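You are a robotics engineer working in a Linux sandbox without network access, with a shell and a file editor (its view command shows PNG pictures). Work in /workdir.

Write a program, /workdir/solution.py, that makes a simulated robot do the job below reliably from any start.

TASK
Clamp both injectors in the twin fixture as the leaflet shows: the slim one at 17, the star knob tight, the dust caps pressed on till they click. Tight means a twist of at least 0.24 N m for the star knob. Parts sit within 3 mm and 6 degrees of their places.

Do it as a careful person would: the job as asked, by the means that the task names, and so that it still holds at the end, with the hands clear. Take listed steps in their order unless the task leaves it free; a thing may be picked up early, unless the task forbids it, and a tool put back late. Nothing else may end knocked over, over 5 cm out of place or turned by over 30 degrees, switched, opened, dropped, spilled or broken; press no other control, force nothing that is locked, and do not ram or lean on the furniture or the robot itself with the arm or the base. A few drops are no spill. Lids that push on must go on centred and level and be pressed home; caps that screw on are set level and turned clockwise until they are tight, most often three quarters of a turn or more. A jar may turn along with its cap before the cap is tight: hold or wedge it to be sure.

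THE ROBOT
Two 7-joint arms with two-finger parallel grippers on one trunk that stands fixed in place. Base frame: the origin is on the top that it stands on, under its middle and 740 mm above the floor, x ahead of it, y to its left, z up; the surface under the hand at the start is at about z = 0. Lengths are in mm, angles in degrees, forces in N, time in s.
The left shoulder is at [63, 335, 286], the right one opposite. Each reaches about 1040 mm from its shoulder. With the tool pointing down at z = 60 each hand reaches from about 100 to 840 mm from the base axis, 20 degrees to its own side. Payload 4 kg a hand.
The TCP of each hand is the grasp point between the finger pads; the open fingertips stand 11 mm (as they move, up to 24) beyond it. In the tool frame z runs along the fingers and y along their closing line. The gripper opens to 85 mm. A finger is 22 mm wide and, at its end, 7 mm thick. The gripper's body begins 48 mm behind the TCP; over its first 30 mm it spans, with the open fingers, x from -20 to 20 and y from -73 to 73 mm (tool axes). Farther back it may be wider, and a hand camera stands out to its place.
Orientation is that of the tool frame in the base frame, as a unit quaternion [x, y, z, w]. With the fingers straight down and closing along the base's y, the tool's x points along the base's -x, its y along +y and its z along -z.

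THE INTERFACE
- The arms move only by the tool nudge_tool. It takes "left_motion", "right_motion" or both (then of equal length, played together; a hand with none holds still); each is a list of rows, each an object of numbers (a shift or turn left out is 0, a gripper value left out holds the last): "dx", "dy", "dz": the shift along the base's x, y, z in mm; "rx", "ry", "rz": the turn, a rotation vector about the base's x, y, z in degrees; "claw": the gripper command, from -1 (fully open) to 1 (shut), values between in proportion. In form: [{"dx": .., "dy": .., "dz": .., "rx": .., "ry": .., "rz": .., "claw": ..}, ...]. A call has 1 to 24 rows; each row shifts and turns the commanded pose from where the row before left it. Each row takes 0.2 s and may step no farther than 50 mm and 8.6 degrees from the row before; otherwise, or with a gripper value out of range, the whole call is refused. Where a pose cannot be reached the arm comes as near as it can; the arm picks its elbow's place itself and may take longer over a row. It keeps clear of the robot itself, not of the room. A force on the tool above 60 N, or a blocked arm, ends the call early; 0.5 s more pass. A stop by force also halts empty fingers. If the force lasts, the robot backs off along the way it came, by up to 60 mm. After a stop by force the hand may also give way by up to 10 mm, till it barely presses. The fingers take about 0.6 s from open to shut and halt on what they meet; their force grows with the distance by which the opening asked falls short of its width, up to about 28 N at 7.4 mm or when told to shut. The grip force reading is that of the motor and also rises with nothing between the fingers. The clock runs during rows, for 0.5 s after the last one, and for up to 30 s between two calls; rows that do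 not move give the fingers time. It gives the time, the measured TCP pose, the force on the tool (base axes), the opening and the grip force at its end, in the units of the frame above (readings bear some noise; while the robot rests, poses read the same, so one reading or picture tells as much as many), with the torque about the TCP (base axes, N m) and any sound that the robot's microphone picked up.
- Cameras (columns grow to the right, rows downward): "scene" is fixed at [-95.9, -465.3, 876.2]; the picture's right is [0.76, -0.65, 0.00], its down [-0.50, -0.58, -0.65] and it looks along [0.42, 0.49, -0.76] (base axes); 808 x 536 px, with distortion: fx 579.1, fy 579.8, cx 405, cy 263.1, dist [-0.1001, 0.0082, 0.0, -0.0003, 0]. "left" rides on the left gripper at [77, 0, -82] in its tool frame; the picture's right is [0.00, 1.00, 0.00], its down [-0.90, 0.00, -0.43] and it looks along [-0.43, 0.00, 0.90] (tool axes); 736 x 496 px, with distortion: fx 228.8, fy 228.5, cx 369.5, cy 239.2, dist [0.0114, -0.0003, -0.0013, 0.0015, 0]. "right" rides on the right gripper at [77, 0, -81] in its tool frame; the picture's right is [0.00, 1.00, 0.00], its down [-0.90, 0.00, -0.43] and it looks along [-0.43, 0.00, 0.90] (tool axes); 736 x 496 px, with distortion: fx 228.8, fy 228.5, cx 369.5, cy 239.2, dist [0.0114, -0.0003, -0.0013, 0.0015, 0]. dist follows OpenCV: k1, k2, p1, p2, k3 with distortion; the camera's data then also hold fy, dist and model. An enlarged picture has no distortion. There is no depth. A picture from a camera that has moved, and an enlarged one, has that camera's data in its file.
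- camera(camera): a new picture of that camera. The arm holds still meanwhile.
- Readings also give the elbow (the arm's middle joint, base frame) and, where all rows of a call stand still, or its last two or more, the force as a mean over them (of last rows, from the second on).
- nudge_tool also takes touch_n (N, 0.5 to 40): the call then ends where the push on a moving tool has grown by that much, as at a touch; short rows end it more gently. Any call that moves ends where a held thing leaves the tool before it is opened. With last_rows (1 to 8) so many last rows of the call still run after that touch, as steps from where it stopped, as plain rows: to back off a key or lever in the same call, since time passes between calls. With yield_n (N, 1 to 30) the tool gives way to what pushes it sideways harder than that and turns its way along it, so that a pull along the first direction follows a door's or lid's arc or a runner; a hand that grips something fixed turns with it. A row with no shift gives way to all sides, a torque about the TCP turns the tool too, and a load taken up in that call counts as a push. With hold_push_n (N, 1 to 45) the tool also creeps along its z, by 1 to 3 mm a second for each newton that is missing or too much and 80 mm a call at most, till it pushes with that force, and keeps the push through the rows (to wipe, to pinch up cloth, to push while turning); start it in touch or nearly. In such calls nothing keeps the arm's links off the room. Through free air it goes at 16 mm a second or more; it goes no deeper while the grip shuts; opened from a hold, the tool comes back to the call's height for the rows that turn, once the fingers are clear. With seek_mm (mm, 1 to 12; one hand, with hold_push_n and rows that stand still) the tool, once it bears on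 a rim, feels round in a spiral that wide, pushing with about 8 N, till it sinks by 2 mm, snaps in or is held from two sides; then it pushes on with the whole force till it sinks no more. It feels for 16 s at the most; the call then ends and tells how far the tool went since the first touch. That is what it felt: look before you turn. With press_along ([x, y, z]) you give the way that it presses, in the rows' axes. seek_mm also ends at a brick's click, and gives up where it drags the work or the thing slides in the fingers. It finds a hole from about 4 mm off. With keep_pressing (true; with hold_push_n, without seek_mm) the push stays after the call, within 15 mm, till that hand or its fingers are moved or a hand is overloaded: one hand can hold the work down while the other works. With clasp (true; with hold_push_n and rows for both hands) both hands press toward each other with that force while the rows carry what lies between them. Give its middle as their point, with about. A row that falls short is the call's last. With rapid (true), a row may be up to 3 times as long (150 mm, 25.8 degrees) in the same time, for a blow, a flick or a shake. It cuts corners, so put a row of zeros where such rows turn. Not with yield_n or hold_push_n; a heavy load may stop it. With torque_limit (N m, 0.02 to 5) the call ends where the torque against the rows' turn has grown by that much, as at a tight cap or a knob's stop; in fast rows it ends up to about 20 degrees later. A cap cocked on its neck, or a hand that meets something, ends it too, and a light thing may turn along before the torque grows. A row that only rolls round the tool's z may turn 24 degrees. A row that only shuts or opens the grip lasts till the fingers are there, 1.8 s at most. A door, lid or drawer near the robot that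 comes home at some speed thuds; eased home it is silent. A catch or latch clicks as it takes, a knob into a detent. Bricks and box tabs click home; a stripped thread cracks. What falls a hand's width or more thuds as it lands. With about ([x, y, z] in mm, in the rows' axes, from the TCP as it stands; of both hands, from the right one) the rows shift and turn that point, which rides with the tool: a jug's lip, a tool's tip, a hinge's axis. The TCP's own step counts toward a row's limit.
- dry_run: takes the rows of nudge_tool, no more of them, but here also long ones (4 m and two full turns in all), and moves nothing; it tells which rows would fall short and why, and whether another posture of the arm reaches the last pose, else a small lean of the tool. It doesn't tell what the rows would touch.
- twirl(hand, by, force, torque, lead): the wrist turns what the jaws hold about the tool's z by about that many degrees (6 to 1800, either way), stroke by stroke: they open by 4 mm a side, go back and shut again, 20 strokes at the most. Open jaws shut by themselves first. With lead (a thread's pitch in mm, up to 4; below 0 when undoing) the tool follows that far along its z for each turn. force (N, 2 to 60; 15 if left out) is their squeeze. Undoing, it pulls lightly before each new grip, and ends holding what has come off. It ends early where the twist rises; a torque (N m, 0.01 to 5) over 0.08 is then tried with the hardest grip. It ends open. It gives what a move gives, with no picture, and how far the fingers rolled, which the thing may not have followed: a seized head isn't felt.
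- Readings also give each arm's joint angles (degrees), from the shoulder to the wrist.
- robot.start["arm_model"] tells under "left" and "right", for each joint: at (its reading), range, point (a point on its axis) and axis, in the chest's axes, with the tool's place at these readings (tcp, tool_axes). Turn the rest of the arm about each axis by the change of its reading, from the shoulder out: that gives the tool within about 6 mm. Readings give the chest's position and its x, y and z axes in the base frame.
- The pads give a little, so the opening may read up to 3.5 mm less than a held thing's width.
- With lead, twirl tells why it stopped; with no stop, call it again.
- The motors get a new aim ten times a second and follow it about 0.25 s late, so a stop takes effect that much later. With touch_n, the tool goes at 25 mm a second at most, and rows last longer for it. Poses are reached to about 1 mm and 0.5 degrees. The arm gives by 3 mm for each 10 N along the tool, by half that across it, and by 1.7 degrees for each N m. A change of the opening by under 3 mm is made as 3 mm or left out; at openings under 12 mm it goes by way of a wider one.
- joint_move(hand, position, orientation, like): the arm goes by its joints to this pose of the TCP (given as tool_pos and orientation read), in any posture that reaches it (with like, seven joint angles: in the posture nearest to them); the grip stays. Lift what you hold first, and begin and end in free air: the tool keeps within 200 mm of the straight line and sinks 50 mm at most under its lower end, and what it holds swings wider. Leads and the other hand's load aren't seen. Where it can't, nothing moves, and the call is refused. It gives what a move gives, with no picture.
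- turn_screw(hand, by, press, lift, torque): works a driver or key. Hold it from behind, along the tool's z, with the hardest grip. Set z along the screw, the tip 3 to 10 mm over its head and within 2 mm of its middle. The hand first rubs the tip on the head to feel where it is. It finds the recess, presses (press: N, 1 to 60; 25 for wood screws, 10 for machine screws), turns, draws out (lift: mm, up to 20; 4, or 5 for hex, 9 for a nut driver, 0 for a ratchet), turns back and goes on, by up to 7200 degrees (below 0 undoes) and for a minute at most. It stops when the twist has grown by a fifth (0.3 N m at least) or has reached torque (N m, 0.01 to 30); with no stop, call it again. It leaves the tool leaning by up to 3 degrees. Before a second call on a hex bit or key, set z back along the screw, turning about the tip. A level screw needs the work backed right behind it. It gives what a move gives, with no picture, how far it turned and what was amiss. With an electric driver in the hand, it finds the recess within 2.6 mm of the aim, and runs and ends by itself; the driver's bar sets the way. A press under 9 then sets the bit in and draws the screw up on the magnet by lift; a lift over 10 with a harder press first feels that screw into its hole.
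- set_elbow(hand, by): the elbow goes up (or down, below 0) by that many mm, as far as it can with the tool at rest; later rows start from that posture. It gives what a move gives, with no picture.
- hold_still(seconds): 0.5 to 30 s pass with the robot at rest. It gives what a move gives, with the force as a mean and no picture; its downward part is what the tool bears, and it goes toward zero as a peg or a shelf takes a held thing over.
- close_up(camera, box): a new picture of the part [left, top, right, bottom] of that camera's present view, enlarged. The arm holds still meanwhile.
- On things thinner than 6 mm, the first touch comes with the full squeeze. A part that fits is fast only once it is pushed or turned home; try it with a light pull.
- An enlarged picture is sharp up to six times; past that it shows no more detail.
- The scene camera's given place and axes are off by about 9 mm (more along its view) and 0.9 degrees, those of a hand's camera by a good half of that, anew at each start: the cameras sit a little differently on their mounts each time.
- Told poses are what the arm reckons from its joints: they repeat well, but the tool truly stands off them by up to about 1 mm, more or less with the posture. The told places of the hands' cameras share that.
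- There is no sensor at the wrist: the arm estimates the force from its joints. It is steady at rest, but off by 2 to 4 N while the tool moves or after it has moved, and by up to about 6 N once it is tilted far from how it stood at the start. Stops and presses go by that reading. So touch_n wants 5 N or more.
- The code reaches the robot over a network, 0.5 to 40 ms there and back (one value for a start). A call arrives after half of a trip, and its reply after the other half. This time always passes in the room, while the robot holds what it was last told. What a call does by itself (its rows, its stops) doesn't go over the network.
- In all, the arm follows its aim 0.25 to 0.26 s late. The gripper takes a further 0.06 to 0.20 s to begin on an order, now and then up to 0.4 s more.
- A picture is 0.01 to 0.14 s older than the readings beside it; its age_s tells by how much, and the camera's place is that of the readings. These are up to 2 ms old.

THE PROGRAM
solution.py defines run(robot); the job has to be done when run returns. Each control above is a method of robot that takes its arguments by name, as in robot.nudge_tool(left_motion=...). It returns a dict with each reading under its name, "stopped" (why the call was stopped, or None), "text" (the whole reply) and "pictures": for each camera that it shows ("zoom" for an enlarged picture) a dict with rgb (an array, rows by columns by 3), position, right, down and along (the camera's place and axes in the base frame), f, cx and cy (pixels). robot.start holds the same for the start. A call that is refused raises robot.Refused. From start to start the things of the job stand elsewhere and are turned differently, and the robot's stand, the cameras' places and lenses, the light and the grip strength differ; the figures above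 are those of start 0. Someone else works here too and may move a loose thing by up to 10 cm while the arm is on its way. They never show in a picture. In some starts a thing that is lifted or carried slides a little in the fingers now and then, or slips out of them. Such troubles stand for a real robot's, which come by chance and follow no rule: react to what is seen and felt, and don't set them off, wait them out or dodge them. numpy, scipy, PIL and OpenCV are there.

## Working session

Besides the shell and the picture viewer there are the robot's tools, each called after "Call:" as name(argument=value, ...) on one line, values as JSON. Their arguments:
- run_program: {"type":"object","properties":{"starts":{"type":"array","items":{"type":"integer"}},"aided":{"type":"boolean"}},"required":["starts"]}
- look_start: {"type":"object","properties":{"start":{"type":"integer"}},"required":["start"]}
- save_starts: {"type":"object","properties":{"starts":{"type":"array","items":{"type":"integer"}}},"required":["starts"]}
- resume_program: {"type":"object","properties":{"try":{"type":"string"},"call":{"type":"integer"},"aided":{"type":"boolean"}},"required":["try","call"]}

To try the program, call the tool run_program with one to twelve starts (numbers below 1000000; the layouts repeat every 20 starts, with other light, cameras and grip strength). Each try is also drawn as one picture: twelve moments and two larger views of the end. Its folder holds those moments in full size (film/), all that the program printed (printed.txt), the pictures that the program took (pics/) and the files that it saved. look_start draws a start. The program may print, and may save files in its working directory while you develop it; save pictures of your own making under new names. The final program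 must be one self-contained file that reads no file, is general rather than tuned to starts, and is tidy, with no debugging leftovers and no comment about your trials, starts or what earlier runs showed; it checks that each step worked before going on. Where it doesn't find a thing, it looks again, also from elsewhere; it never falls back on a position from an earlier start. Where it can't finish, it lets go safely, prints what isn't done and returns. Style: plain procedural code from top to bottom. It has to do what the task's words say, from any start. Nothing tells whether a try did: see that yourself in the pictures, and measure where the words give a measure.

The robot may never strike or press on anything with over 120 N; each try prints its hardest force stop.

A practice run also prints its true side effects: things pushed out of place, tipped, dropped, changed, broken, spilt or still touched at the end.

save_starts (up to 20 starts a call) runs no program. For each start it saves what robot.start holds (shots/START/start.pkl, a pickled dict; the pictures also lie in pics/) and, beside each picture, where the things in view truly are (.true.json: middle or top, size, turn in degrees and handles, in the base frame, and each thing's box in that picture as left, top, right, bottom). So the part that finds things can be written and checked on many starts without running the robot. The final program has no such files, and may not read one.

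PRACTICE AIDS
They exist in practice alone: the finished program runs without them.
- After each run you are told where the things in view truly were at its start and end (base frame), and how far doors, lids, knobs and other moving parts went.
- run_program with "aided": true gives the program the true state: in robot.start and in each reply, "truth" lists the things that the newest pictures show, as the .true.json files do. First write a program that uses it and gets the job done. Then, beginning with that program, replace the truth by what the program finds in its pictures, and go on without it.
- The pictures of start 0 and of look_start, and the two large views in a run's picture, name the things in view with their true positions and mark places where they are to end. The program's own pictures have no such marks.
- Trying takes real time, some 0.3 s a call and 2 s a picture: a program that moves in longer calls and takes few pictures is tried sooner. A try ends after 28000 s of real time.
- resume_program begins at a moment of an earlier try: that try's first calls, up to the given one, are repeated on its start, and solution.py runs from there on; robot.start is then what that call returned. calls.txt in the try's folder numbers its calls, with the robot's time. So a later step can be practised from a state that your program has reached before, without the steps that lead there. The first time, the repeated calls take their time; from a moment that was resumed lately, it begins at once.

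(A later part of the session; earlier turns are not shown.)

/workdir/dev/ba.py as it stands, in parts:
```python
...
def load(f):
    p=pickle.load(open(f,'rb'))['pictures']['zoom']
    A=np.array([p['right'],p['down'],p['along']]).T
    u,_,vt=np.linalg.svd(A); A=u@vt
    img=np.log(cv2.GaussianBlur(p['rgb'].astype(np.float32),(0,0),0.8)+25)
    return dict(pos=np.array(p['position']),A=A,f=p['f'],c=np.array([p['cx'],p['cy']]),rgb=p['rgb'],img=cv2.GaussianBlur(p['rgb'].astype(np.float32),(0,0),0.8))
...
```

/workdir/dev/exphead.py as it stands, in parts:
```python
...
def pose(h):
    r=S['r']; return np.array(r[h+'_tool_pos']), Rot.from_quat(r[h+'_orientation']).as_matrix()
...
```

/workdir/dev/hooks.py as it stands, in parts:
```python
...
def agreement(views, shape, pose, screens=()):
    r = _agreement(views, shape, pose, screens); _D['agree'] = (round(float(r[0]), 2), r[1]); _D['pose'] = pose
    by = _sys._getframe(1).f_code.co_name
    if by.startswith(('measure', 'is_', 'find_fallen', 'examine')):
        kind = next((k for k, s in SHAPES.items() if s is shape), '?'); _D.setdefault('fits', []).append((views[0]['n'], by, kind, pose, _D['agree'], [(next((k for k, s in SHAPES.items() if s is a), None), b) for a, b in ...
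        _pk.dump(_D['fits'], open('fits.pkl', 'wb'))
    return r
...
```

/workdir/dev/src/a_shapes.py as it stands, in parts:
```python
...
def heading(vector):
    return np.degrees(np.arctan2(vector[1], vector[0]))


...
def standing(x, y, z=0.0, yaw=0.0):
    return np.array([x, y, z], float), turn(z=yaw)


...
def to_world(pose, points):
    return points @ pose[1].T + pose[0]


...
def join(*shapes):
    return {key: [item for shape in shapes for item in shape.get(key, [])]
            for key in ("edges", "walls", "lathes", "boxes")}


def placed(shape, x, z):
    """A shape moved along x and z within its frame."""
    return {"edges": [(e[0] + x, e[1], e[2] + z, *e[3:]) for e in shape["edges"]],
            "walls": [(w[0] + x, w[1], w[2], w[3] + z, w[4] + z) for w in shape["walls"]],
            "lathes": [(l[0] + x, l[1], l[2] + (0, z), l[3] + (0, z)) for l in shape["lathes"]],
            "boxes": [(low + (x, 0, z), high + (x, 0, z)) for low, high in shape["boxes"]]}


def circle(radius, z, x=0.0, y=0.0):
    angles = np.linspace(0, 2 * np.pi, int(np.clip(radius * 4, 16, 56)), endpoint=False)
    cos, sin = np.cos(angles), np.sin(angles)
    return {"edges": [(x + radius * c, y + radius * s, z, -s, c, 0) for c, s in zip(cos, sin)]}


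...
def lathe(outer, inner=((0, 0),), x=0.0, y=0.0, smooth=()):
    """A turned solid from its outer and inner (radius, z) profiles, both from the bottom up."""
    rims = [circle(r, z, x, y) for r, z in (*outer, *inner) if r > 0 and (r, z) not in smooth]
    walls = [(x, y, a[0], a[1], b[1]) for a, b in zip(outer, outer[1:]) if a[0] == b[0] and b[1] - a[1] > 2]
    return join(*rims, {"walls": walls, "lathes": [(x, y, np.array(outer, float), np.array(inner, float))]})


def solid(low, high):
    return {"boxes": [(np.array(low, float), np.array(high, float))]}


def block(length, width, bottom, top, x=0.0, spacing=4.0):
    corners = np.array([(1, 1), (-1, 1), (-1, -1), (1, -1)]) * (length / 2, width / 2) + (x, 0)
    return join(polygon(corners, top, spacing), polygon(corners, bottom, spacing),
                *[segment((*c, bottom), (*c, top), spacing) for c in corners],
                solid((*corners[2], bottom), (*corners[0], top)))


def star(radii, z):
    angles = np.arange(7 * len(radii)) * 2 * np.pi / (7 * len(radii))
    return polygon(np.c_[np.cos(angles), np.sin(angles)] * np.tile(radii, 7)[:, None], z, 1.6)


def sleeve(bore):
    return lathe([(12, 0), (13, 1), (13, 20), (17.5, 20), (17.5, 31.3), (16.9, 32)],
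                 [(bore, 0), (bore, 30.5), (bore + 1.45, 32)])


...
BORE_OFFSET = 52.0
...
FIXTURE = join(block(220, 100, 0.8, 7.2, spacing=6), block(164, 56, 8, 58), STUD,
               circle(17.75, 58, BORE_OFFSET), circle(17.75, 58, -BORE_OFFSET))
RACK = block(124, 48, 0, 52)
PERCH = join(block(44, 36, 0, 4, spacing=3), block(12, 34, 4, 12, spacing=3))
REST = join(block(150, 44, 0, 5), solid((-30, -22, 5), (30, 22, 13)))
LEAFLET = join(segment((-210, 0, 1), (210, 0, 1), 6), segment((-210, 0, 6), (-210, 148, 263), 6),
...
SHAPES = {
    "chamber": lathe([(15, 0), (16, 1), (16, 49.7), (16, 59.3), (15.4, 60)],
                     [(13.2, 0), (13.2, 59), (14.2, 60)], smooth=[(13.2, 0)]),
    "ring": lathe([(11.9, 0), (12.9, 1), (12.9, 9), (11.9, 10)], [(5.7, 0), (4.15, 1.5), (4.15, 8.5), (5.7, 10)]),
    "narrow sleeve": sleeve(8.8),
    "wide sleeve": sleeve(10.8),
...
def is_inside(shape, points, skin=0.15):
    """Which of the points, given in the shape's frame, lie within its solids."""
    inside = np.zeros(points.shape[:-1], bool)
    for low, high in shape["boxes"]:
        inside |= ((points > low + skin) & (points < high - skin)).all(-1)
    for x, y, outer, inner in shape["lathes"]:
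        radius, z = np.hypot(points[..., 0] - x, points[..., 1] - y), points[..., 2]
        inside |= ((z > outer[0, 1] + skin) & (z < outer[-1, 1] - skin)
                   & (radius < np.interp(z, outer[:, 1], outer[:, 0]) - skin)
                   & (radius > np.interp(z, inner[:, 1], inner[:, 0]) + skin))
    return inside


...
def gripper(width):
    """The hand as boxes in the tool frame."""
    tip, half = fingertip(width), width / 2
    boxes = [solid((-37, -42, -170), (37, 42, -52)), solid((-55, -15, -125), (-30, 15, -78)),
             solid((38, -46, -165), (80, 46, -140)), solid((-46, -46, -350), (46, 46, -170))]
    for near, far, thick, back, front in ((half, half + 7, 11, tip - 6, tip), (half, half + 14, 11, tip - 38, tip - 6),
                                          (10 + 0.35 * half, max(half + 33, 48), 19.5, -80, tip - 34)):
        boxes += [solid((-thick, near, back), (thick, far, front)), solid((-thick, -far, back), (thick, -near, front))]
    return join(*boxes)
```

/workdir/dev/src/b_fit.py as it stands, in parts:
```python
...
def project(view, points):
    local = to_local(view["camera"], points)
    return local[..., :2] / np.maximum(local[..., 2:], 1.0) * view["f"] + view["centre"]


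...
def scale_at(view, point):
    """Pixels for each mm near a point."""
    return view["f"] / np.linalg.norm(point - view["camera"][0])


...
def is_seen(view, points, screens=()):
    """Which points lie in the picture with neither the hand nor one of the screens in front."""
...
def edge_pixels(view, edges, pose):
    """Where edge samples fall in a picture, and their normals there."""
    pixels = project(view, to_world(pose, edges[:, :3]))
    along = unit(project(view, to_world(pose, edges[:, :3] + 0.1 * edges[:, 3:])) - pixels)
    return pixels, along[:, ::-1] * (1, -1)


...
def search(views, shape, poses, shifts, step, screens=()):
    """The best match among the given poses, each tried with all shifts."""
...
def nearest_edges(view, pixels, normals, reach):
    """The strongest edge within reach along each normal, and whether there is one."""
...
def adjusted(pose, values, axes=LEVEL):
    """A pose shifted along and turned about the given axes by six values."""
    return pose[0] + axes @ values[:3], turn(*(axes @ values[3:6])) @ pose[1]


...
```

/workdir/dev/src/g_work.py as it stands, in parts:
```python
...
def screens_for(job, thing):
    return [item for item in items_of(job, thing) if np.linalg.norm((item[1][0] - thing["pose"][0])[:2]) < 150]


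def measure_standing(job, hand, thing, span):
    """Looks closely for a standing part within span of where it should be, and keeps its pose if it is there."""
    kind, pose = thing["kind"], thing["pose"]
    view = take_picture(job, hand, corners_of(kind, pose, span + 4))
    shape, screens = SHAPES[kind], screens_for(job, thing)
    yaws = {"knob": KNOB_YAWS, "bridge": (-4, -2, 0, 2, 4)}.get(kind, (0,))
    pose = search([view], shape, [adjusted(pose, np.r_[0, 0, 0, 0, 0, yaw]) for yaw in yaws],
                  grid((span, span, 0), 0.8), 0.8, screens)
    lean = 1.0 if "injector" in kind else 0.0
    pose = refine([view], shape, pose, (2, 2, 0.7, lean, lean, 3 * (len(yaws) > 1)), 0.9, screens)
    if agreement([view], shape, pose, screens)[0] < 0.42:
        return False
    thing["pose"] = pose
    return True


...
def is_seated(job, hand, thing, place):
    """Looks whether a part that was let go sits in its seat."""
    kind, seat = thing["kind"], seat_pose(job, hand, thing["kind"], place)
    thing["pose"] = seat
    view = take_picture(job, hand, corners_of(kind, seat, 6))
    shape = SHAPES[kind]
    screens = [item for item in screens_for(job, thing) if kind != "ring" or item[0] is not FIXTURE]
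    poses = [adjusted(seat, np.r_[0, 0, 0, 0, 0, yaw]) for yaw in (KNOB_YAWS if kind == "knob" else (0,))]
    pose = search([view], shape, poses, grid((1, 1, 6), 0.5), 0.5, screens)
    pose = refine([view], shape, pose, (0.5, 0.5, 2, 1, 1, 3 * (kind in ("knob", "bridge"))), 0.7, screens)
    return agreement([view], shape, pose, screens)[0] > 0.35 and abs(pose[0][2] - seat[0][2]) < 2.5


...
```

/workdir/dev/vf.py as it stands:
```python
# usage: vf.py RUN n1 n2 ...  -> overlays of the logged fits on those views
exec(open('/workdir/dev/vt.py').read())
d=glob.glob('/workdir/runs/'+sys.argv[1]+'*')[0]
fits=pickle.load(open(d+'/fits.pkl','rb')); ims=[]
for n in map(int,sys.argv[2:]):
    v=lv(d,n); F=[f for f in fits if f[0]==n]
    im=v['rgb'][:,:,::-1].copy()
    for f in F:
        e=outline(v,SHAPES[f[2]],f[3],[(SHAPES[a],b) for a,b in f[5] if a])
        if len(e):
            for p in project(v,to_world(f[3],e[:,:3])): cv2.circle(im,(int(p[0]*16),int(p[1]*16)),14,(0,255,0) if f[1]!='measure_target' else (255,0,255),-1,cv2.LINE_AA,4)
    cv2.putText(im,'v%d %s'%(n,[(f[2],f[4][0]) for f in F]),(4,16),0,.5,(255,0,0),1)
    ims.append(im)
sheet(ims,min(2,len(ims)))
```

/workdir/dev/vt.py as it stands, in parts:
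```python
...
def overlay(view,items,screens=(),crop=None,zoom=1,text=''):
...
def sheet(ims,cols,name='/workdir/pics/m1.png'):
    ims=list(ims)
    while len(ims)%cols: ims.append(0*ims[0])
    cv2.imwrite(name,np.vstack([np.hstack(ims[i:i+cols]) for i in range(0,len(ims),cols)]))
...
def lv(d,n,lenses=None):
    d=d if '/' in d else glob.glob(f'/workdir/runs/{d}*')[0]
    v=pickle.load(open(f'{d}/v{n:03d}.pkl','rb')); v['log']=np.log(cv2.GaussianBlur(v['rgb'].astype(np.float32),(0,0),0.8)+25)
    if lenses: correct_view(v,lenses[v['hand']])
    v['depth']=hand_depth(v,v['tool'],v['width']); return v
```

```bash
cd /workdir; cat > dev/lg.sh <<'E'
#!/bin/bash
# lg.sh RUN [from-line-regex]
f=$(ls -d /workdir/runs/$1*)/log.txt
grep -v -e calib -e bearings -e 'changed by as much as was asked' $f | sed -n "/${2:-STEP}/,\$p" | sed -e 's/^ *//; s/  */ /g; s/\[ /[/g; s/ \]/]/g' | cut -c1-${3:-170}
E
chmod +x dev/lg.sh; dev/lg.sh 016_start40 'STEP ring'
```

```text
196.0 c97 STEP ring 52.0 real 236
196.0 c98 plan ('left', 'cost', 22, 'pick', [399, -27, 28, 207, 0, 0], 'end', [359, -40, 97, 130, 0, 0], None)
202.3 c101 standing v30 ring True (0.82, 174) [415.34 148.89 0.02] Terr [-0.7 0.9 0.] tilt 0 vs tool [-1.06 1.31]
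206.2 c104 standing v31 ring True (0.93, 172) [416.31 148.5 0.07] Terr [0.3 0.5 0.1] tilt 0 vs tool [0.61 0.4]
211.9 c109 pick True w 25.6 23.0 [37, 36, 14, 115, -16, 30, -11]
216.4 c111 held v32 True (0.88, 163) slid [-0.09 0.65 -0.32] rot [0.12 0.52 0.] Terr [-1. -0. 0.7] tilt 1 w 25.6
216.4 c111 target (0.8, 200) [0.19 0.01]
220.9 c114 push {'touch_n': 7.0} False foot 70.3 xy [0.29 -0.62] F [-0.3, -0.8, 1.9] w 25.6
223.1 c117 seated v33 True (0.85, 77) [0.06 0.77 -1.33] 0.2 Terr [-0.6 1.6 -1.8] tilt 0
223.1 c117 STEP ring -52.0 real 270
223.1 c118 plan ('left', 'cost', 75, 'pick', [271, 52, 29, 208, -29, 0], 'end', [285, -55, 29, 155, -29, 0], array([198., 252., 0.]))
232.6 c122 standing v34 ring True (0.88, 173) [199.9 386.77 -0.11] Terr [-0.1 -0.2 -0.1] tilt 0 vs tool [35.82 0.06]
236.7 c125 standing v35 ring True (0.89, 160) [199.98 386.86 -0.01] Terr [-0. -0.1 -0.] tilt 0 vs tool [7.49 0.38]
242.2 c130 pick True w 25.6 22.9 [-28, 39, 33, 141, -45, 44, 23]
249.3 c133 held v36 True (0.89, 156) slid [-0.39 -0.89 -0.02] rot [0.05 -0.41 -0.] Terr [0.2 0.5 -0.] tilt 0 w 25.6
252.6 c135 push {'touch_n': 7.0} False foot 0.2 xy [0.21 -0.01] F [-1.0, -0.7, 1.5] w 25.6
265.8 c141 plan ('right', 'cost', 25, 'pick', [598, 77, 28, 154, 0, 0], 'end', [424, 50, 97, 220, 0, 0], None)
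276.0 c145 standing v37 ring True (0.81, 175) [197.79 251.23 -0.24] Terr [-0.2 0.2 -0.2] tilt 0 vs tool [-0.16 0.92]
279.8 c148 standing v38 ring True (0.89, 173) [198.28 251.27 0.02] Terr [0.3 0.3 0.] tilt 0 vs tool [-0.28 0.5]
283.2 c151 pick True w 25.2 22.1 [63, 58, -28, 70, 28, 59, -45]
287.3 c153 held v39 True (0.85, 167) slid [-1.46 0.18 2.33] rot [-0.06 -2.56 0.] Terr [-0.7 -1.4 -2.3] tilt 0 w 25.2
287.3 c153 target (0.76, 191) [0.48 -0.1]
288.6 c155 held v40 True (0.89, 166) slid [2.06 0.24 -2.82] rot [0.01 3.18 0.] Terr [-0.8 0.6 1.1] tilt 3 w 25.2
288.6 c155 target (0.85, 196) [0.35 -0.09]
289.7 c157 held v41 True (0.89, 161) slid [0.02 -0.17 0.23] rot [-0.01 -0.35 -0.] Terr [-0.1 0.3 0.4] tilt 1 w 25.2
289.7 c157 target (0.77, 175) [0.19 0.]
295.0 c161 push {'touch_n': 7.0} False foot 69.7 xy [0.45 0.11] F [-2.6, -0.4, 0.9] w 25.2
297.2 c164 seated v42 True (0.86, 78) [0.78 -0.77 -0.09] 0.2 Terr [-1.2 -0.3 -1.1] tilt 0
297.2 c164 STEP narrow sleeve 52.0 real 352
297.2 c165 plan ('right', 'cost', 24, 'pick', [260, 65, 37, 295, 0, 0], 'end', [508, 57, 90, 193, 0, 0], None)
303.1 c168 standing v43 narrow sleeve True (0.89, 248) [170.42 -95.58 -0.57] Terr [-0.6 0.4 -0.6] tilt 0 vs tool [0.58 -1.19]
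306.9 c171 standing v44 narrow sleeve True (0.9, 248) [170.29 -95.7 -0.08] Terr [-0.7 0.3 -0.1] tilt 0 vs tool [0.34 -0.35]
312.1 c176 pick True w 34.8 22.7 [26, 38, -53, 139, 64, 33, 48]
318.2 c179 held v45 True (0.8, 246) slid [0.03 -0.86 -0.17] rot [0.07 0.14 0.] Terr [-0.1 0.4 -0.4] tilt 0 w 34.8
318.2 c179 target (0.88, 199) [0.56 -0.51]
324.8 c183 push {'touch_n': 7.0} False foot 53.5 xy [-0.22 1.03] F [-0.5, 0.8, 0.3] w 34.8
327.1 c186 seated v46 True (0.93, 222) [0.3 0.37 0.81] 0.4 Terr [-0.5 -0.2 -0.2] tilt 0
327.1 c186 STEP wide sleeve -52.0 real 380
327.1 c187 plan ('right', 'cost', 23, 'pick', [266, 33, 37, 177, -10, 0], 'end', [390, 43, 90, 57, -10, 0], None)
332.6 c190 standing v47 wide sleeve True (0.84, 271) [233.86 -213.18 0.05] Terr [-1.1 -0.2 0.] tilt 0 vs tool [13.71 1.16]
336.6 c193 standing v48 wide sleeve True (0.87, 256) [233.94 -213.45 0.6] Terr [-1.1 -0.4 0.6] tilt 0 vs tool [4.3 -0.72]
341.2 c197 pick True w 34.8 22.9 [16, 29, -21, 139, 21, 26, -26]
346.0 c199 held v49 True (0.84, 251) slid [-0.1 0.5 -0.24] rot [-0.11 -0.02 -0.] Terr [-0.7 -0.6 0.7] tilt 0 w 34.8
346.0 c199 target (0.82, 225) [0.67 -0.18]
354.0 c205 push {'touch_n': 7.0} False foot 54.2 xy [0.37 0.09] F [0.2, 0.3, -0.5] w 34.8
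356.3 c208 seated v50 True (0.9, 239) [0.53 0.38 0.64] 0.5 Terr [-0.4 -0.3 -0.3] tilt 0
356.3 c208 STEP slim injector 52.0 real 406
365.8 c212 plan ('left', 'cost', 19, 'pick', [244, 9, 123, 91, 0, 0], 'end', [359, -40, 154, 130, 0, 0], None)
372.9 c216 standing v51 slim injector True (0.67, 179) [299.47 368.77 4.17] Terr [-1.3 1.5 0.2] tilt 1 vs tool [0.3 1.35]
376.7 c219 standing v52 slim injector True (0.82, 185) [299.42 367.96 4.18] Terr [-1.3 1.2 0.2] tilt 1 vs tool [0.87 0.57]
380.3 c221 pick True w 13.7 22.8 [-4, 2, 5, 132, 0, 46, 89]
383.7 c223 held v53 True (0.61, 205) slid [0.19 0.03 0.04] rot [0.13 0.22 0.] Terr [-0.7 1.4 0.2] tilt 2 w 13.7
383.7 c223 target (0.84, 189) [-0.14 0.82]
391.2 c226 push {'touch_n': 7.0} False foot 34.6 xy [0.75 -0.29] F [-0.1, -1.4, 0.7] w 13.7
393.5 c229 seated v54 True (0.65, 195) [0.31 1.16 -0.01] 0.4 Terr [-0.3 1.5 -0.5] tilt 0
393.5 c229 STEP thick injector -52.0 real 434
393.5 c230 plan ('left', 'cost', 17, 'pick', [254, -6, 123, 106, 0, 0], 'end', [434, -51, 154, 141, 0, 0], None)
397.6 c233 standing v55 thick injector True (0.7, 187) [311.16 301. 4.05] Terr [-1.6 1.4 0.] tilt 1 vs tool [1.48 1.35]
401.4 c236 standing v56 thick injector True (0.81, 189) [311.24 300.99 4.12] Terr [-1.4 1.4 0.1] tilt 1 vs tool [1.3 1.29]
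404.8 c238 pick True w 13.7 23.2 [-1, 4, -8, 130, 1, 46, 72]
408.8 c240 held v57 True (0.69, 216) slid [0.4 0.11 -0.13] rot [0.06 0.21 0.] Terr [-1.3 1.2 -0.3] tilt 2 w 13.7
408.8 c240 target (0.86, 187) [0.07 0.75]
416.1 c243 push {'touch_n': 7.0} False foot 35.0 xy [0.31 -0.85] F [-0.2, -1.2, -2.0] w 13.7
418.6 c246 seated v58 True (0.68, 205) [-0.11 0.97 -1.64] 0.1 Terr [-0.8 1.7 -2.1] tilt 0
418.6 c246 STEP bridge 0.0 real 457
428.0 c250 plan ('right', 'cost', 27, 'pick', [416, 15, 38, 86, 0, 0], 'end', [465, 54, 147, 216, 0, 0], None)
433.8 c253 standing v59 bridge True (0.79, 226) [462.01 -222.18 12.18] Terr [0. -0.2 -0.8] tilt 0 vs tool [0.44 -0.38]
437.9 c256 standing v60 bridge True (0.76, 161) [461.76 -221.84 11.9] Terr [-0.2 0.2 -1.1] tilt 0 vs tool [-0.13 0.7]
443.2 c261 pick True w 27.9 23.2 [19, 36, 5, 112, -6, 33, -89]
451.6 c264 held v61 True (0.81, 146) slid [-0.12 -0.06 0.4] rot [-0. -4.9 0.14] Terr [-0.2 -1.3 -1.7] tilt 0 w 27.9
451.6 c264 target (0.74, 181) [-0.27 0.06]
452.8 c266 held v62 True (0.83, 154) slid [-0.66 0.07 1.3] rot [-0.02 0.28 0.09] Terr [-0.1 -1.2 -3.2] tilt 5 w 27.9
452.8 c266 target (0.68, 158) [-0.21 0.37]
458.1 c270 push {'touch_n': 7.0} False foot 146.2 xy [0.94 0.21] F [-0.6, 0.2, -3.8] w 27.9
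460.8 c271 push {'touch_n': 14.0} True foot 120.0 xy [0.54 -1.49] F [1.4, -3.6, 1.7] w 27.9
463.5 c274 seated v63 True (0.76, 195) [0.11 0.52 0.66] 0.3 Terr [-0.9 -0. -0.3] tilt 0
463.5 c274 STEP washer 0.0 real 498
463.5 c275 plan ('right', 'cost', 39, 'pick', [359, 33, 32, 150, 0, 0], 'end', [465, 54, 156, 56, 0, 0], None)
470.0 c278 standing v64 washer True (0.74, 184) [360.8 -135.15 12.58] Terr [-0.2 -0.2 0.6] tilt 0 vs tool [-0.27 2.06]
474.1 c281 standing v65 washer True (0.87, 183) [361.45 -135.32 13.03] Terr [0.5 -0.3 1.] tilt 0 vs tool [0.52 0.47]
479.1 c286 pick True w 25.2 23.0 [26, 33, -9, 123, 11, 25, -40]
483.2 c288 held v66 True (0.81, 171) slid [-2.17 -0.02 2.7] rot [-0.03 -3.44 0.] Terr [-1.1 1.7 -2.6] tilt 1 w 25.2
483.2 c288 target (0.75, 117) [0.55 -0.1]
484.5 c290 held v67 True (0.83, 167) slid [0.83 0.26 -0.87] rot [0.08 1.23 0.] Terr [-0.6 0.8 -1.4] tilt 4 w 25.2
484.5 c290 target (0.71, 110) [0.12 -0.04]
490.7 c294 push {'touch_n': 7.0} False foot 134.3 xy [0.35 -0.48] F [-0.8, 1.1, 0.4] w 25.2
492.9 c297 seated v68 True (0.89, 162) [0.59 -1.15 2.45] 0.6 Terr [-0.4 -0.7 1.5] tilt 0
492.9 c297 STEP knob 0.0 real 534
492.9 c298 plan ('right', 'cost', 20, 'pick', [341, 21, 36, 61, 0, 0], 'end', [465, 54, 172, 56, 0, 0], None)
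498.1 c301 standing v69 knob True (0.74, 172) [377.18 -208.43 -0.09] Terr [-0.8 0.6 -0.1] tilt 0 vs tool [1.16 0.14]
502.2 c304 standing v70 knob True (0.67, 176) [377.23 -208.57 -0.18] Terr [-0.8 0.4 -0.2] tilt 0 vs tool [-0.67 0.21]
507.9 c309 pick True w 34.8 22.6 [27, 30, 8, 126, -9, 24, -109]
511.5 c311 held v71 True (0.61, 166) slid [-0.18 0.99 0.12] rot [-0.07 -0.37 1.2] Terr [-0.6 0.8 -0.6] tilt 0 w 34.5
511.5 c311 target (0.67, 128) [0.25 0.08]
518.7 c317 push {'touch_n': 7.0} False foot 145.0 xy [0.25 -0.03] F [0.2, 0.5, -0.1] w 34.5
518.7 c318 <twirl fit_part ['fingers rolled: 720.0', 'strokes: 6']
581.4 c319 <twirl fit_part ['fingers rolled: 720.0', 'strokes: 6']
644.1 c320 <twirl fit_part ['fingers rolled: 720.0', 'strokes: 6']
707.0 c321 <twirl fit_part ['fingers rolled: 27.0', 'strokes: 2', 'stopped: the twist at the wrist rose to the torque asked for']
723.9 c324 seated v72 True (0.63, 173) [1. -0.49 0.58] 0.1 Terr [0. -0. -0.4] tilt 0
723.9 c324 STEP cap 52.0 real 769
723.9 c325 plan ('right', 'cost', 17, 'pick', [285, 25, 28, 135, 0, 0], 'end', [508, 57, 168, 63, 0, 0], None)
729.0 c328 standing v73 cap True (0.85, 143) [318.22 -210.12 -0.53] Terr [-0.8 -0.1 -0.5] tilt 0 vs tool [-0.46 1.23]
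733.1 c331 standing v74 cap True (0.88, 142) [318.38 -210.28 -0.28] Terr [-0.6 -0.3 -0.3] tilt 0 vs tool [-0.13 0.5]
738.1 c336 pick True w 18.9 23.0 [33, 29, 12, 136, -21, 17, -23]
742.1 c338 held v75 True (0.83, 127) slid [-0.22 0.22 -0.06] rot [-0.22 -0.32 -0.] Terr [-0.3 0.4 -0.3] tilt 1 w 18.9
742.1 c338 target (0.77, 115) [0.95 0.42]
747.9 c342 push {'touch_n': 7.0} False foot 141.3 xy [0.4 0.42] F [-0.2, 0.2, 1.6] w 18.9
749.8 c343 push {'touch_n': 16} True foot 141.0 xy [0.1 0.1] F [-1.7, -2.0, 9.9] w 18.9
749.8 c344 <nudge_tool glide ['heard: snap']
751.8 c344 push {'touch_n': 16} True foot 139.3 xy [-0.6 -0.2] F [-2.5, -3.0, 14.3] w 18.9
754.4 c347 seated v76 True (0.87, 143) [0.97 0.04 0.54] 0.2 Terr [0.1 -0.5 -0.4] tilt 0
754.4 c347 STEP cap -52.0 real 810
754.4 c348 plan ('right', 'cost', 23, 'pick', [269, 2, 28, 128, -10, 0], 'end', [390, 43, 168, 57, -10, 0], None)
760.0 c351 standing v77 cap True (0.93, 143) [292.34 -278.95 -0.34] Terr [-0.7 0. -0.3] tilt 0 vs tool [12.78 0.38]
763.8 c354 standing v78 cap True (0.89, 136) [291.88 -279.36 -0.15] Terr [-1.1 -0.4 -0.2] tilt 0 vs tool [3.59 -0.07]
769.1 c359 pick True w 18.5 23.0 [24, 31, 31, 140, -51, 30, 2]
772.9 c361 held v79 True (0.81, 109) slid [0.15 -0.46 0.94] rot [0.06 -2.17 -0.] Terr [0.2 0.9 -0.9] tilt 1 w 17.9
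772.9 c361 target (0.82, 123) [1.04 0.03]
777.8 c364 push {'touch_n': 7.0} False foot 140.1 xy [0.12 0.17] F [1.1, 1.3, -3.0] w 17.9
780.1 c367 seated v80 True (0.8, 143) [1.08 -0.8 1.69] 0.1 Terr [0.1 -0.3 0.7] tilt 0
```

```bash
cd /workdir && cat > dev/sm.py <<'E'
# anomalies only
import sys,glob,re,numpy as np
def arr(s): return np.array([float(x) for x in s.replace(',',' ').split()])
for pat in sys.argv[1:]:
  for d in sorted(glob.glob('/workdir/runs/'+pat+'*')):
    out=[];step='';npush=0;last=''
    try: L=open(d+'/log.txt').read().split('\n')
    except: continue
    for l in L:
        if not l.strip(): continue
        t=l.split(); c=t[1]; b=' '.join(t[2:]); last=t[0]
        b=b.replace('[ ','[').replace(' ]',']')
        def say(x): out.append('  %s %s: %s'%(c,step,x[:200]))
        if b.startswith('STEP FAILED'): say(b)
        elif b.startswith('STEP'): step=re.sub(r' real.*','',b[5:]).replace('.0',''); npush=0
        elif b.startswith('calib'):
            if 'None' in b: say(b)
        elif b.startswith('spot'):
            if 'missing []' not in b or step: say(b)
        elif b.startswith('plan'):
            m=re.search(r"'cost', (\d+)",b)
            if not m or int(m[1])>55: say(b.replace("'",""))
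        elif b.startswith('standing'):
            m=re.search(r'(True|False) \(([\d.-]+)',b); e=re.search(r'Terr \[(.*?)\]',b)
            if m[1]=='False' or float(m[2])<.55 or (e and abs(arr(e[1])).max()>2.4): say(b)
        elif b.startswith('held'):
            m=re.search(r'(True|False) \(([\d.-]+).*slid \[(.*?)\] rot \[(.*?)\]',b); e=re.search(r'Terr \[(.*?)\]',b)
            if m[1]=='False' or float(m[2])<.52 or abs(arr(m[3])).max()>2 or abs(arr(m[4])).max()>2.5 or (e and abs(arr(e[1])).max()>2.4): say(b)
        elif b.startswith('target'):
            m=re.search(r'\(([\d.-]+), (\d+)\) \[(.*?)\]',b)
            if float(m[1])<.5 or abs(arr(m[3])).max()>1.4: say(b)
        elif b.startswith('push'):
            if "14" in b[:22]: say(b)
        elif b.startswith('seated'):
            m=re.search(r'(True|False) \(([\d.-]+), \d+\) \[(.*?)\]',b)
            if m[1]=='False' or float(m[2])<.5 or abs(arr(m[3])).max()>2: say(b)
        elif b.startswith('pick'):
            if 'False' in b: say(b)
        elif b.startswith('<'):
            if ('changed by as much' in b and 'heard' not in b) or ('snap' in b and step.startswith('cap')) or 'fingers rolled: 720' in b: continue
            if 'twirl' in b and 'torque asked' in b: continue
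            say(b.replace("the force on the tool changed by as much as was asked; the commanded pose now lies on the row's line, as far along as the tool got","TOUCH"))
        elif b.startswith('bearings'):
            if 'None' in b: say(b)
        else: say(b)
    print(d.split('/')[-1],last); print('\n'.join(out))
E
python3 dev/sm.py 016_start41 016_start42
```

```text
016_start41 734.8
  c179 wide sleeve -52: held v44 True (0.83, 257) slid [0.81 -0.25 3.07] rot [-0.06 -0.7 -0.] Terr [-0. -0.9 0.4] tilt 0 w 34.4
  c248 bridge 0: push {'touch_n': 14.0} False foot 122.3 xy [-0.15 0.51] F [-0.5, -1.6, -2.1] w 28.0
016_start42 834.1
  c70 chamber -52: plan (left, cost, 71, pick, [263, 62, 60, 178, -23, 0], end, [270, 33, 60, 87, -23, 0], array([222., 588., 0.]))
  c100 chamber -52: held v31 True (0.68, 310) slid [-0.74 -0.04 2.07] rot [0.11 0.8 -0.] Terr [1. 1.5 -2.] tilt 1 w 32.0
  c214 slim injector 52: held v51 True (0.57, 213) slid [2.41 -0.68 -2.81] rot [-0.14 -0.26 -0.] Terr [0.5 -0.6 2.4] tilt 1 w 13.7
  c221 slim injector 52: push {'touch_n': 14.0} False foot 37.5 xy [0.61 -0.97] F [-0.9, 2.1, 2.0] w 13.7
  c223 slim injector 52: held v52 True (0.61, 206) slid [-2.4 -0.02 2.79] rot [-0.04 -0.22 0.] Terr [-0.1 1.1 -0.5] tilt 1 w 13.7
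  c265 bridge 0: held v60 True (0.73, 169) slid [-0.93 0.08 1.94] rot [0. -3.24 0.09] Terr [0.4 2.5 -2.3] tilt 0 w 28.1
  c267 bridge 0: held v61 True (0.73, 175) slid [0.19 0.08 -0.07] rot [-0. 1.19 -0.08] Terr [-0.3 1.7 -2.8] tilt 3 w 28.1
  c274 bridge 0: push {'touch_n': 14.0} False foot 130.5 xy [-0.14 1.61] F [0.0, 3.5, -0.2] w 28.1
  c276 bridge 0: held v62 True (0.7, 166) slid [-0.15 -0.03 -1.27] rot [0.02 -3.29 0.24] Terr [0.1 2.1 -1.9] tilt 2 w 28.1
  c278 bridge 0: held v63 True (0.72, 174) slid [-0.84 0.23 1.94] rot [-0. 0.88 -0.24] Terr [0. 2.6 -3.1] tilt 6 w 28.1
  c282 bridge 0: push {'touch_n': 14.0} False foot 145.3 xy [0.12 1.04] F [-0.1, 0.5, -1.6] w 28.1
  c284 bridge 0: held v64 True (0.63, 134) slid [3.58 -0.13 -4.53] rot [-0.03 -12.73 0.31] Terr [-0.6 -0.2 1.] tilt 5 w 28.1
  c319 washer 0: seated v70 True (0.87, 148) [-0.94 0.26 2.13] 0.3 Terr [-1.2 -0.2 1.3] tilt 0
```

View /workdir/runs/016_start42/film.png

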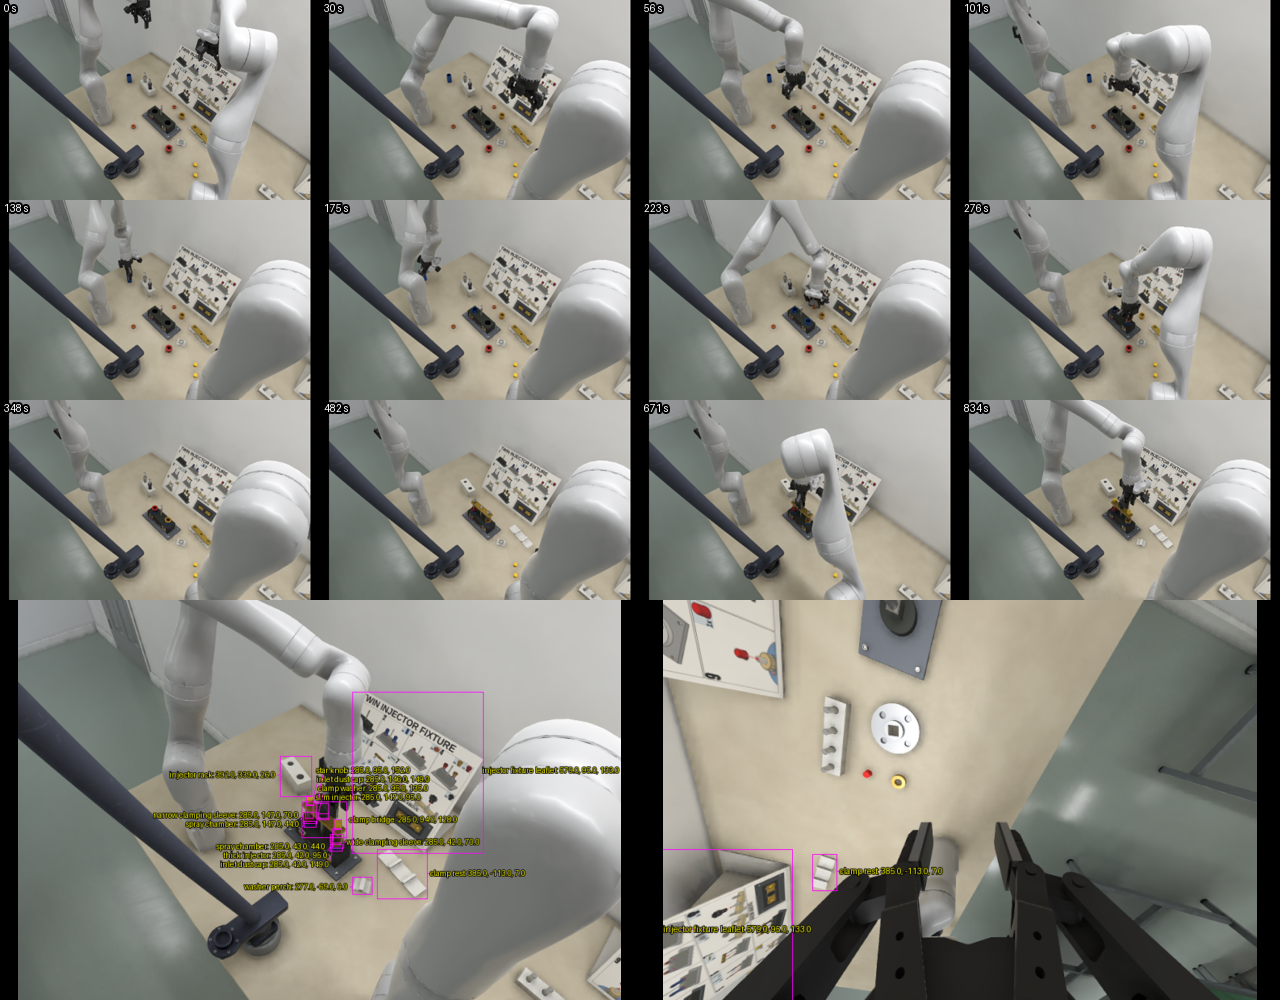

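```bash
cd /workdir && python3 dev/vf.py 016_start42 59 60 63 64
```

```text
(no output)
```

View /workdir/pics/m1.png

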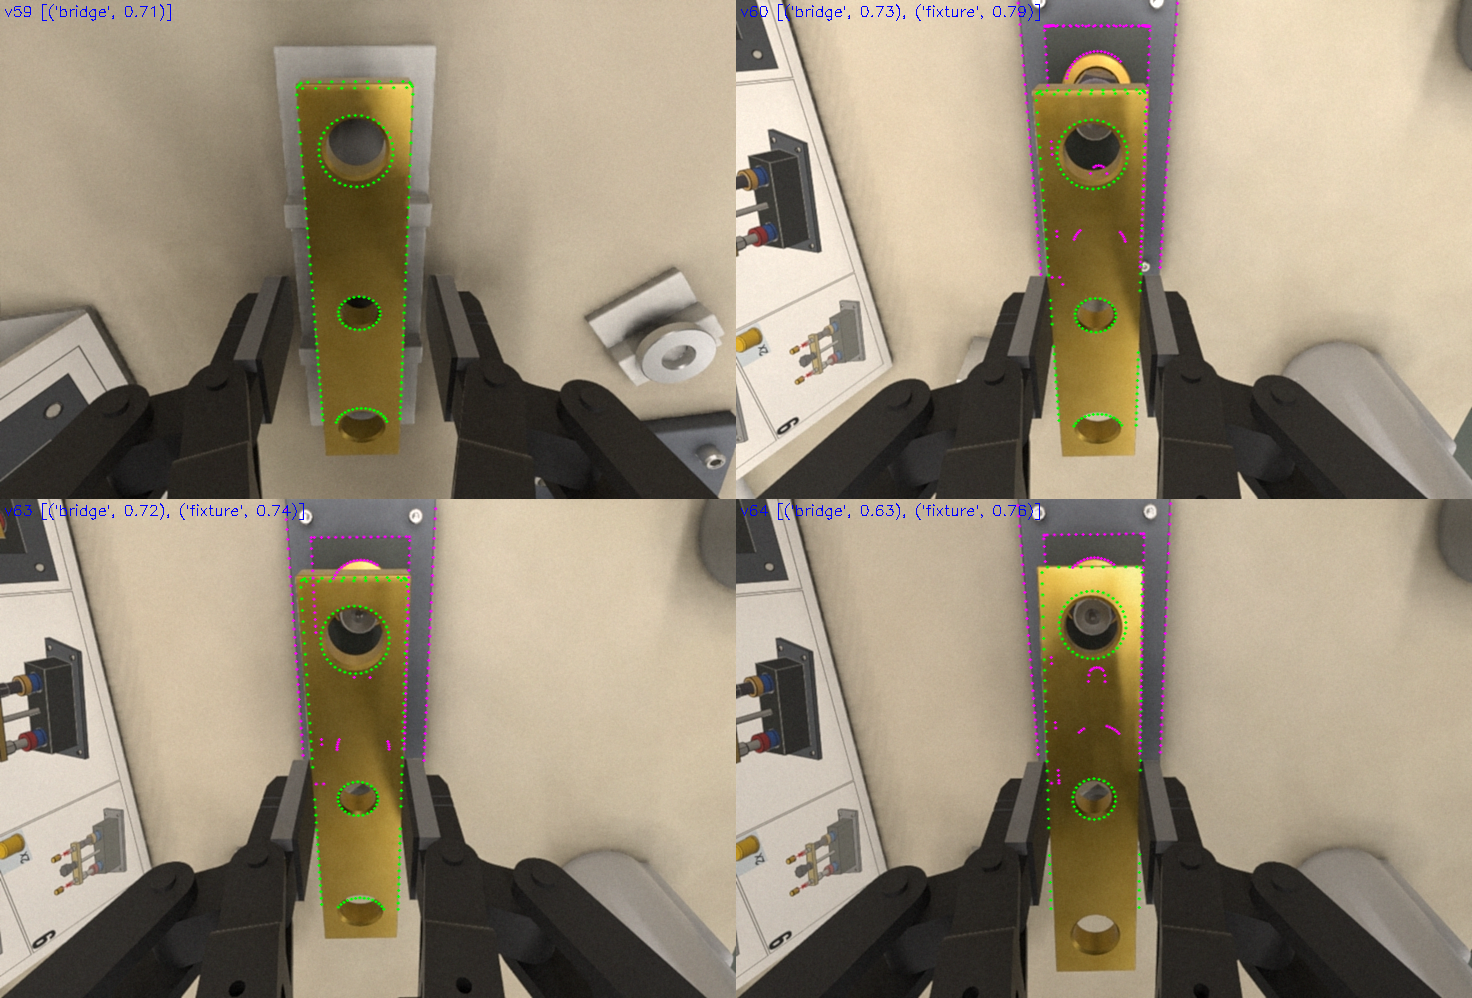

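```bash
cd /workdir && cat > /tmp/t.py <<'E'
exec(open('/workdir/dev/vt.py').read())
ims=[]
for run,ns in (('016_start42',(58,59,65)),('016_start40',(63,))):
    d='/workdir/runs/'+run; fits=pickle.load(open(d+'/fits.pkl','rb'))
    print([(f[0],f[1]) for f in fits if f[2]=='bridge'])
v=lv('/workdir/runs/016_start42',60); m=cv2.resize((v['depth']<1e5).astype(np.uint8),None,fx=4,fy=4,interpolation=0)[2:501,2:738]
im=v['rgb'][:,:,::-1].copy(); im[m>0,1]//=2; ims.append(im)
v=lv('/workdir/runs/016_start42',1); m=cv2.resize((v['depth']<1e5).astype(np.uint8),None,fx=4,fy=4,interpolation=0)[2:2+v['rgb'].shape[0],2:738]
im=(255*(v['rgb'][:,:,::-1]/255)**.6).astype(np.uint8); im[m>0,1]//=2; ims.append(cv2.resize(im,(736,499)))
ims.append(lv('/workdir/runs/016_start42',58)['rgb'][:,:,::-1]); ims.append(lv('/workdir/runs/016_start40',63)['rgb'][:,:,::-1])
sheet(ims,2)
E
python3 /tmp/t.py
```

```text
[(58, 'measure_standing'), (59, 'measure_standing'), (60, 'measure_held'), (61, 'measure_held'), (62, 'measure_held'), (63, 'measure_held'), (64, 'measure_held'), (65, 'measure_held'), (66, 'is_seated')]
[(59, 'measure_standing'), (60, 'measure_standing'), (61, 'measure_held'), (62, 'measure_held'), (63, 'is_seated')]
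```

View /workdir/pics/m1.png

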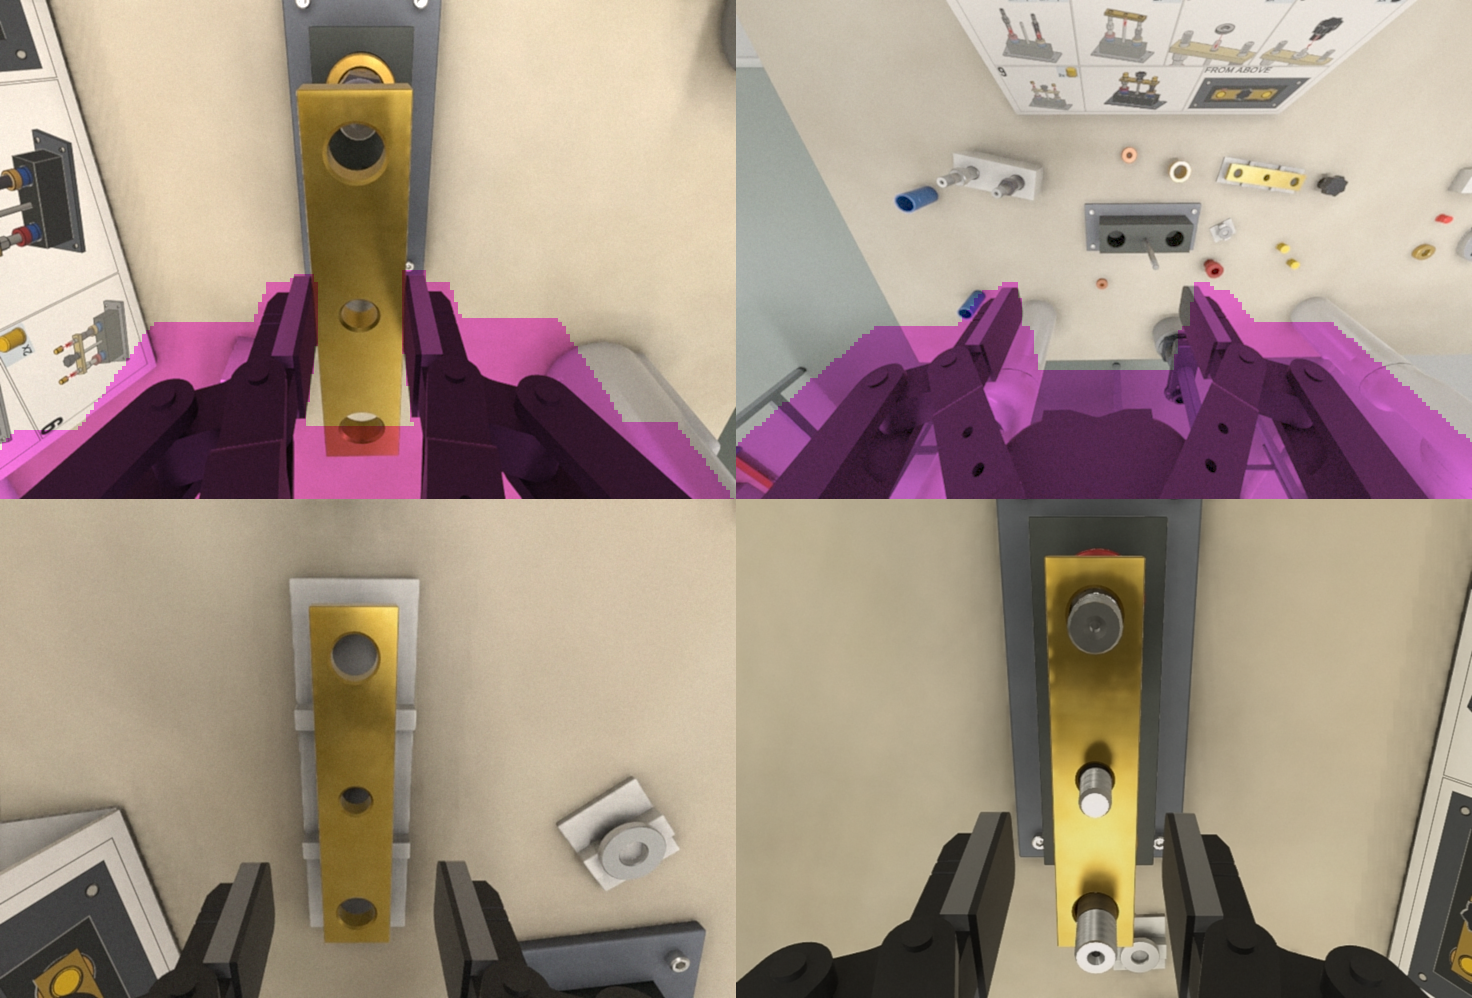

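```bash
cd /workdir && python3 - <<'E'
p='/workdir/dev/src/a_shapes.py'; s=open(p).read()
s=s.replace('''for key in ("edges", "walls", "lathes", "boxes")}''','''for key in ("edges", "walls", "lathes", "boxes", "bores")}''')
s=s.replace('''            "boxes": [(low + (x, 0, z), high + (x, 0, z)) for low, high in shape["boxes"]]}''','''            "boxes": [(low + (x, 0, z), high + (x, 0, z)) for low, high in shape["boxes"]],
            "bores": [(middle + x, radius) for middle, radius in shape["bores"]]}''')
s=s.replace('''def star(radii''','''def bore(radius, x, *heights):
    """An upright hole through a shape's boxes, with its rims at the given heights."""
    return join(*[circle(radius, z, x) for z in heights], {"bores": [(x, radius)]})


def star(radii''')
s=s.replace('''def sleeve(bore):
    return lathe([(12, 0), (13, 1), (13, 20), (17.5, 20), (17.5, 31.3), (16.9, 32)],
                 [(bore, 0), (bore, 30.5), (bore + 1.45, 32)])''','''def sleeve(inner):
    return lathe([(12, 0), (13, 1), (13, 20), (17.5, 20), (17.5, 31.3), (16.9, 32)],
                 [(inner, 0), (inner, 30.5), (inner + 1.45, 32)])''')
s=s.replace('''circle(17.75, 58, BORE_OFFSET), circle(17.75, 58, -BORE_OFFSET))''','''bore(17.75, BORE_OFFSET, 58), bore(17.75, -BORE_OFFSET, 58))''')
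s=s.replace('''        inside |= ((points > low + skin) & (points < high - skin)).all(-1)
''','''        inside |= ((points > low + skin) & (points < high - skin)).all(-1)
    for x, radius in shape["bores"]:
        inside &= np.hypot(points[..., 0] - x, points[..., 1]) > radius + skin
''')
s=s.replace('''boxes = [solid((-37, -42, -170), (37, 42, -52)), solid((-55''','''boxes = [solid((-20, -42, -80), (20, 42, -48)), solid((-37, -42, -170), (37, 42, -76)),
             solid((-55''')
s=s.replace('''REST = join(block(150, 44, 0, 5), solid((-30, -22, 5), (30, 22, 13)))''','''REST = join(block(150, 44, 0, 5), solid((24, -22, 5), (34, 22, 14)), solid((-34, -22, 5), (-24, 22, 14)))''')
open(p,'w').write(s)
p='/workdir/dev/src/g_work.py'; s=open(p).read()
s=s.replace('''    shape = SHAPES[kind]
    screens = [item for item in screens_for(job, thing) if kind != "ring" or item[0] is not FIXTURE]
''','''    shape, screens = SHAPES[kind], screens_for(job, thing)
''')
open(p,'w').write(s)
E
cat > /tmp/t.py <<'E'
exec(open('/workdir/dev/vt.py').read())
from scipy.optimize import least_squares
def mk(P): 
    L,W,T,r0,r1,x1,ch=P
    return join(block(L,W,0,T,spacing=3),bore(r0,0,0,T),bore(r1,x1,0,T),bore(r1,-x1,0,T))
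P0=np.array([136,28,10,6.2,8.6,52,0.])
res=[]
for run in ('016_start40','016_start41','016_start42'):
    d='/workdir/runs/'+run; fits=pickle.load(open(d+'/fits.pkl','rb'))
    F=[f for f in fits if f[2]=='bridge' and f[1]=='measure_standing']
    V=[lv(d,f[0]) for f in F]; pose=F[0][3]; pose=standing(*pose[0][:2],13,heading(pose[1][:,0])); P=P0.copy()
    for reach in (1.2,.8,.6,.5):
        sh=mk(P); E=np.array(sh['edges']); pairs=[]
        for v in V:
            ok=is_seen(v,to_world(pose,E[:,:3]),[(sh,pose)]); px,nm=edge_pixels(v,E,pose); sp=max(1.5,reach*scale_at(v,pose[0])); t,f=nearest_edges(v,px,nm,sp); pairs.append((v,ok&f,t,nm/sp))
        def pts(Q):
            X=E[:,:3].copy(); L,W,T,r0,r1,x1,_=P
            X[:,2]*=Q[2]/T
            for c,r,c2,r2 in ((0,r0,0,Q[3]),(x1,r1,Q[5],Q[4]),(-x1,r1,-Q[5],Q[4])):
                m=abs(np.hypot(E[:,0]-c,E[:,1])-r)<1e-6; X[m,0]=(E[m,0]-c)*r2/r+c2; X[m,1]=E[m,1]*r2/r
            m=(abs(abs(E[:,0])-L/2)<1e-6)|(abs(abs(E[:,1])-W/2)<1e-6); X[m,0]*=Q[0]/L; X[m,1]*=Q[1]/W
            return X
        def mis(z):
            ps=adjusted(pose,np.r_[z[7:10],0,0,z[10]]); X=to_world(ps,pts(z[:7]))
            return np.r_[np.concatenate([((project(v,X[m])-t[m])*n[m]).sum(1) for v,m,t,n in pairs]),z[6],(ps[0][2]-13)*3]
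        z=least_squares(mis,np.r_[P,0,0,0,0],loss='cauchy',f_scale=.3).x; P=z[:7]; pose=adjusted(pose,np.r_[z[7:10],0,0,z[10]])
    print(P,pose[0],agreement(V,mk(P),pose))
sheet([overlay(v,[(mk(P),pose)]) for v in V],2)
E
python3 /tmp/t.py
```

```text
[135.39  27.89   9.67   6.44   8.46  52.21   0.  ] [ 462.01 -222.55   13.23] (np.float64(0.8692841849739981), 511)
[135.82  27.84  10.25   6.37   8.61  52.47   0.  ] [468.05 -55.82  12.28] (np.float64(0.82679230549617), 515)
[133.73  27.36   9.63   6.35   8.42  51.75  -0.  ] [ 384.91 -113.51   14.3 ] (np.float64(0.8073365231662607), 506)
```

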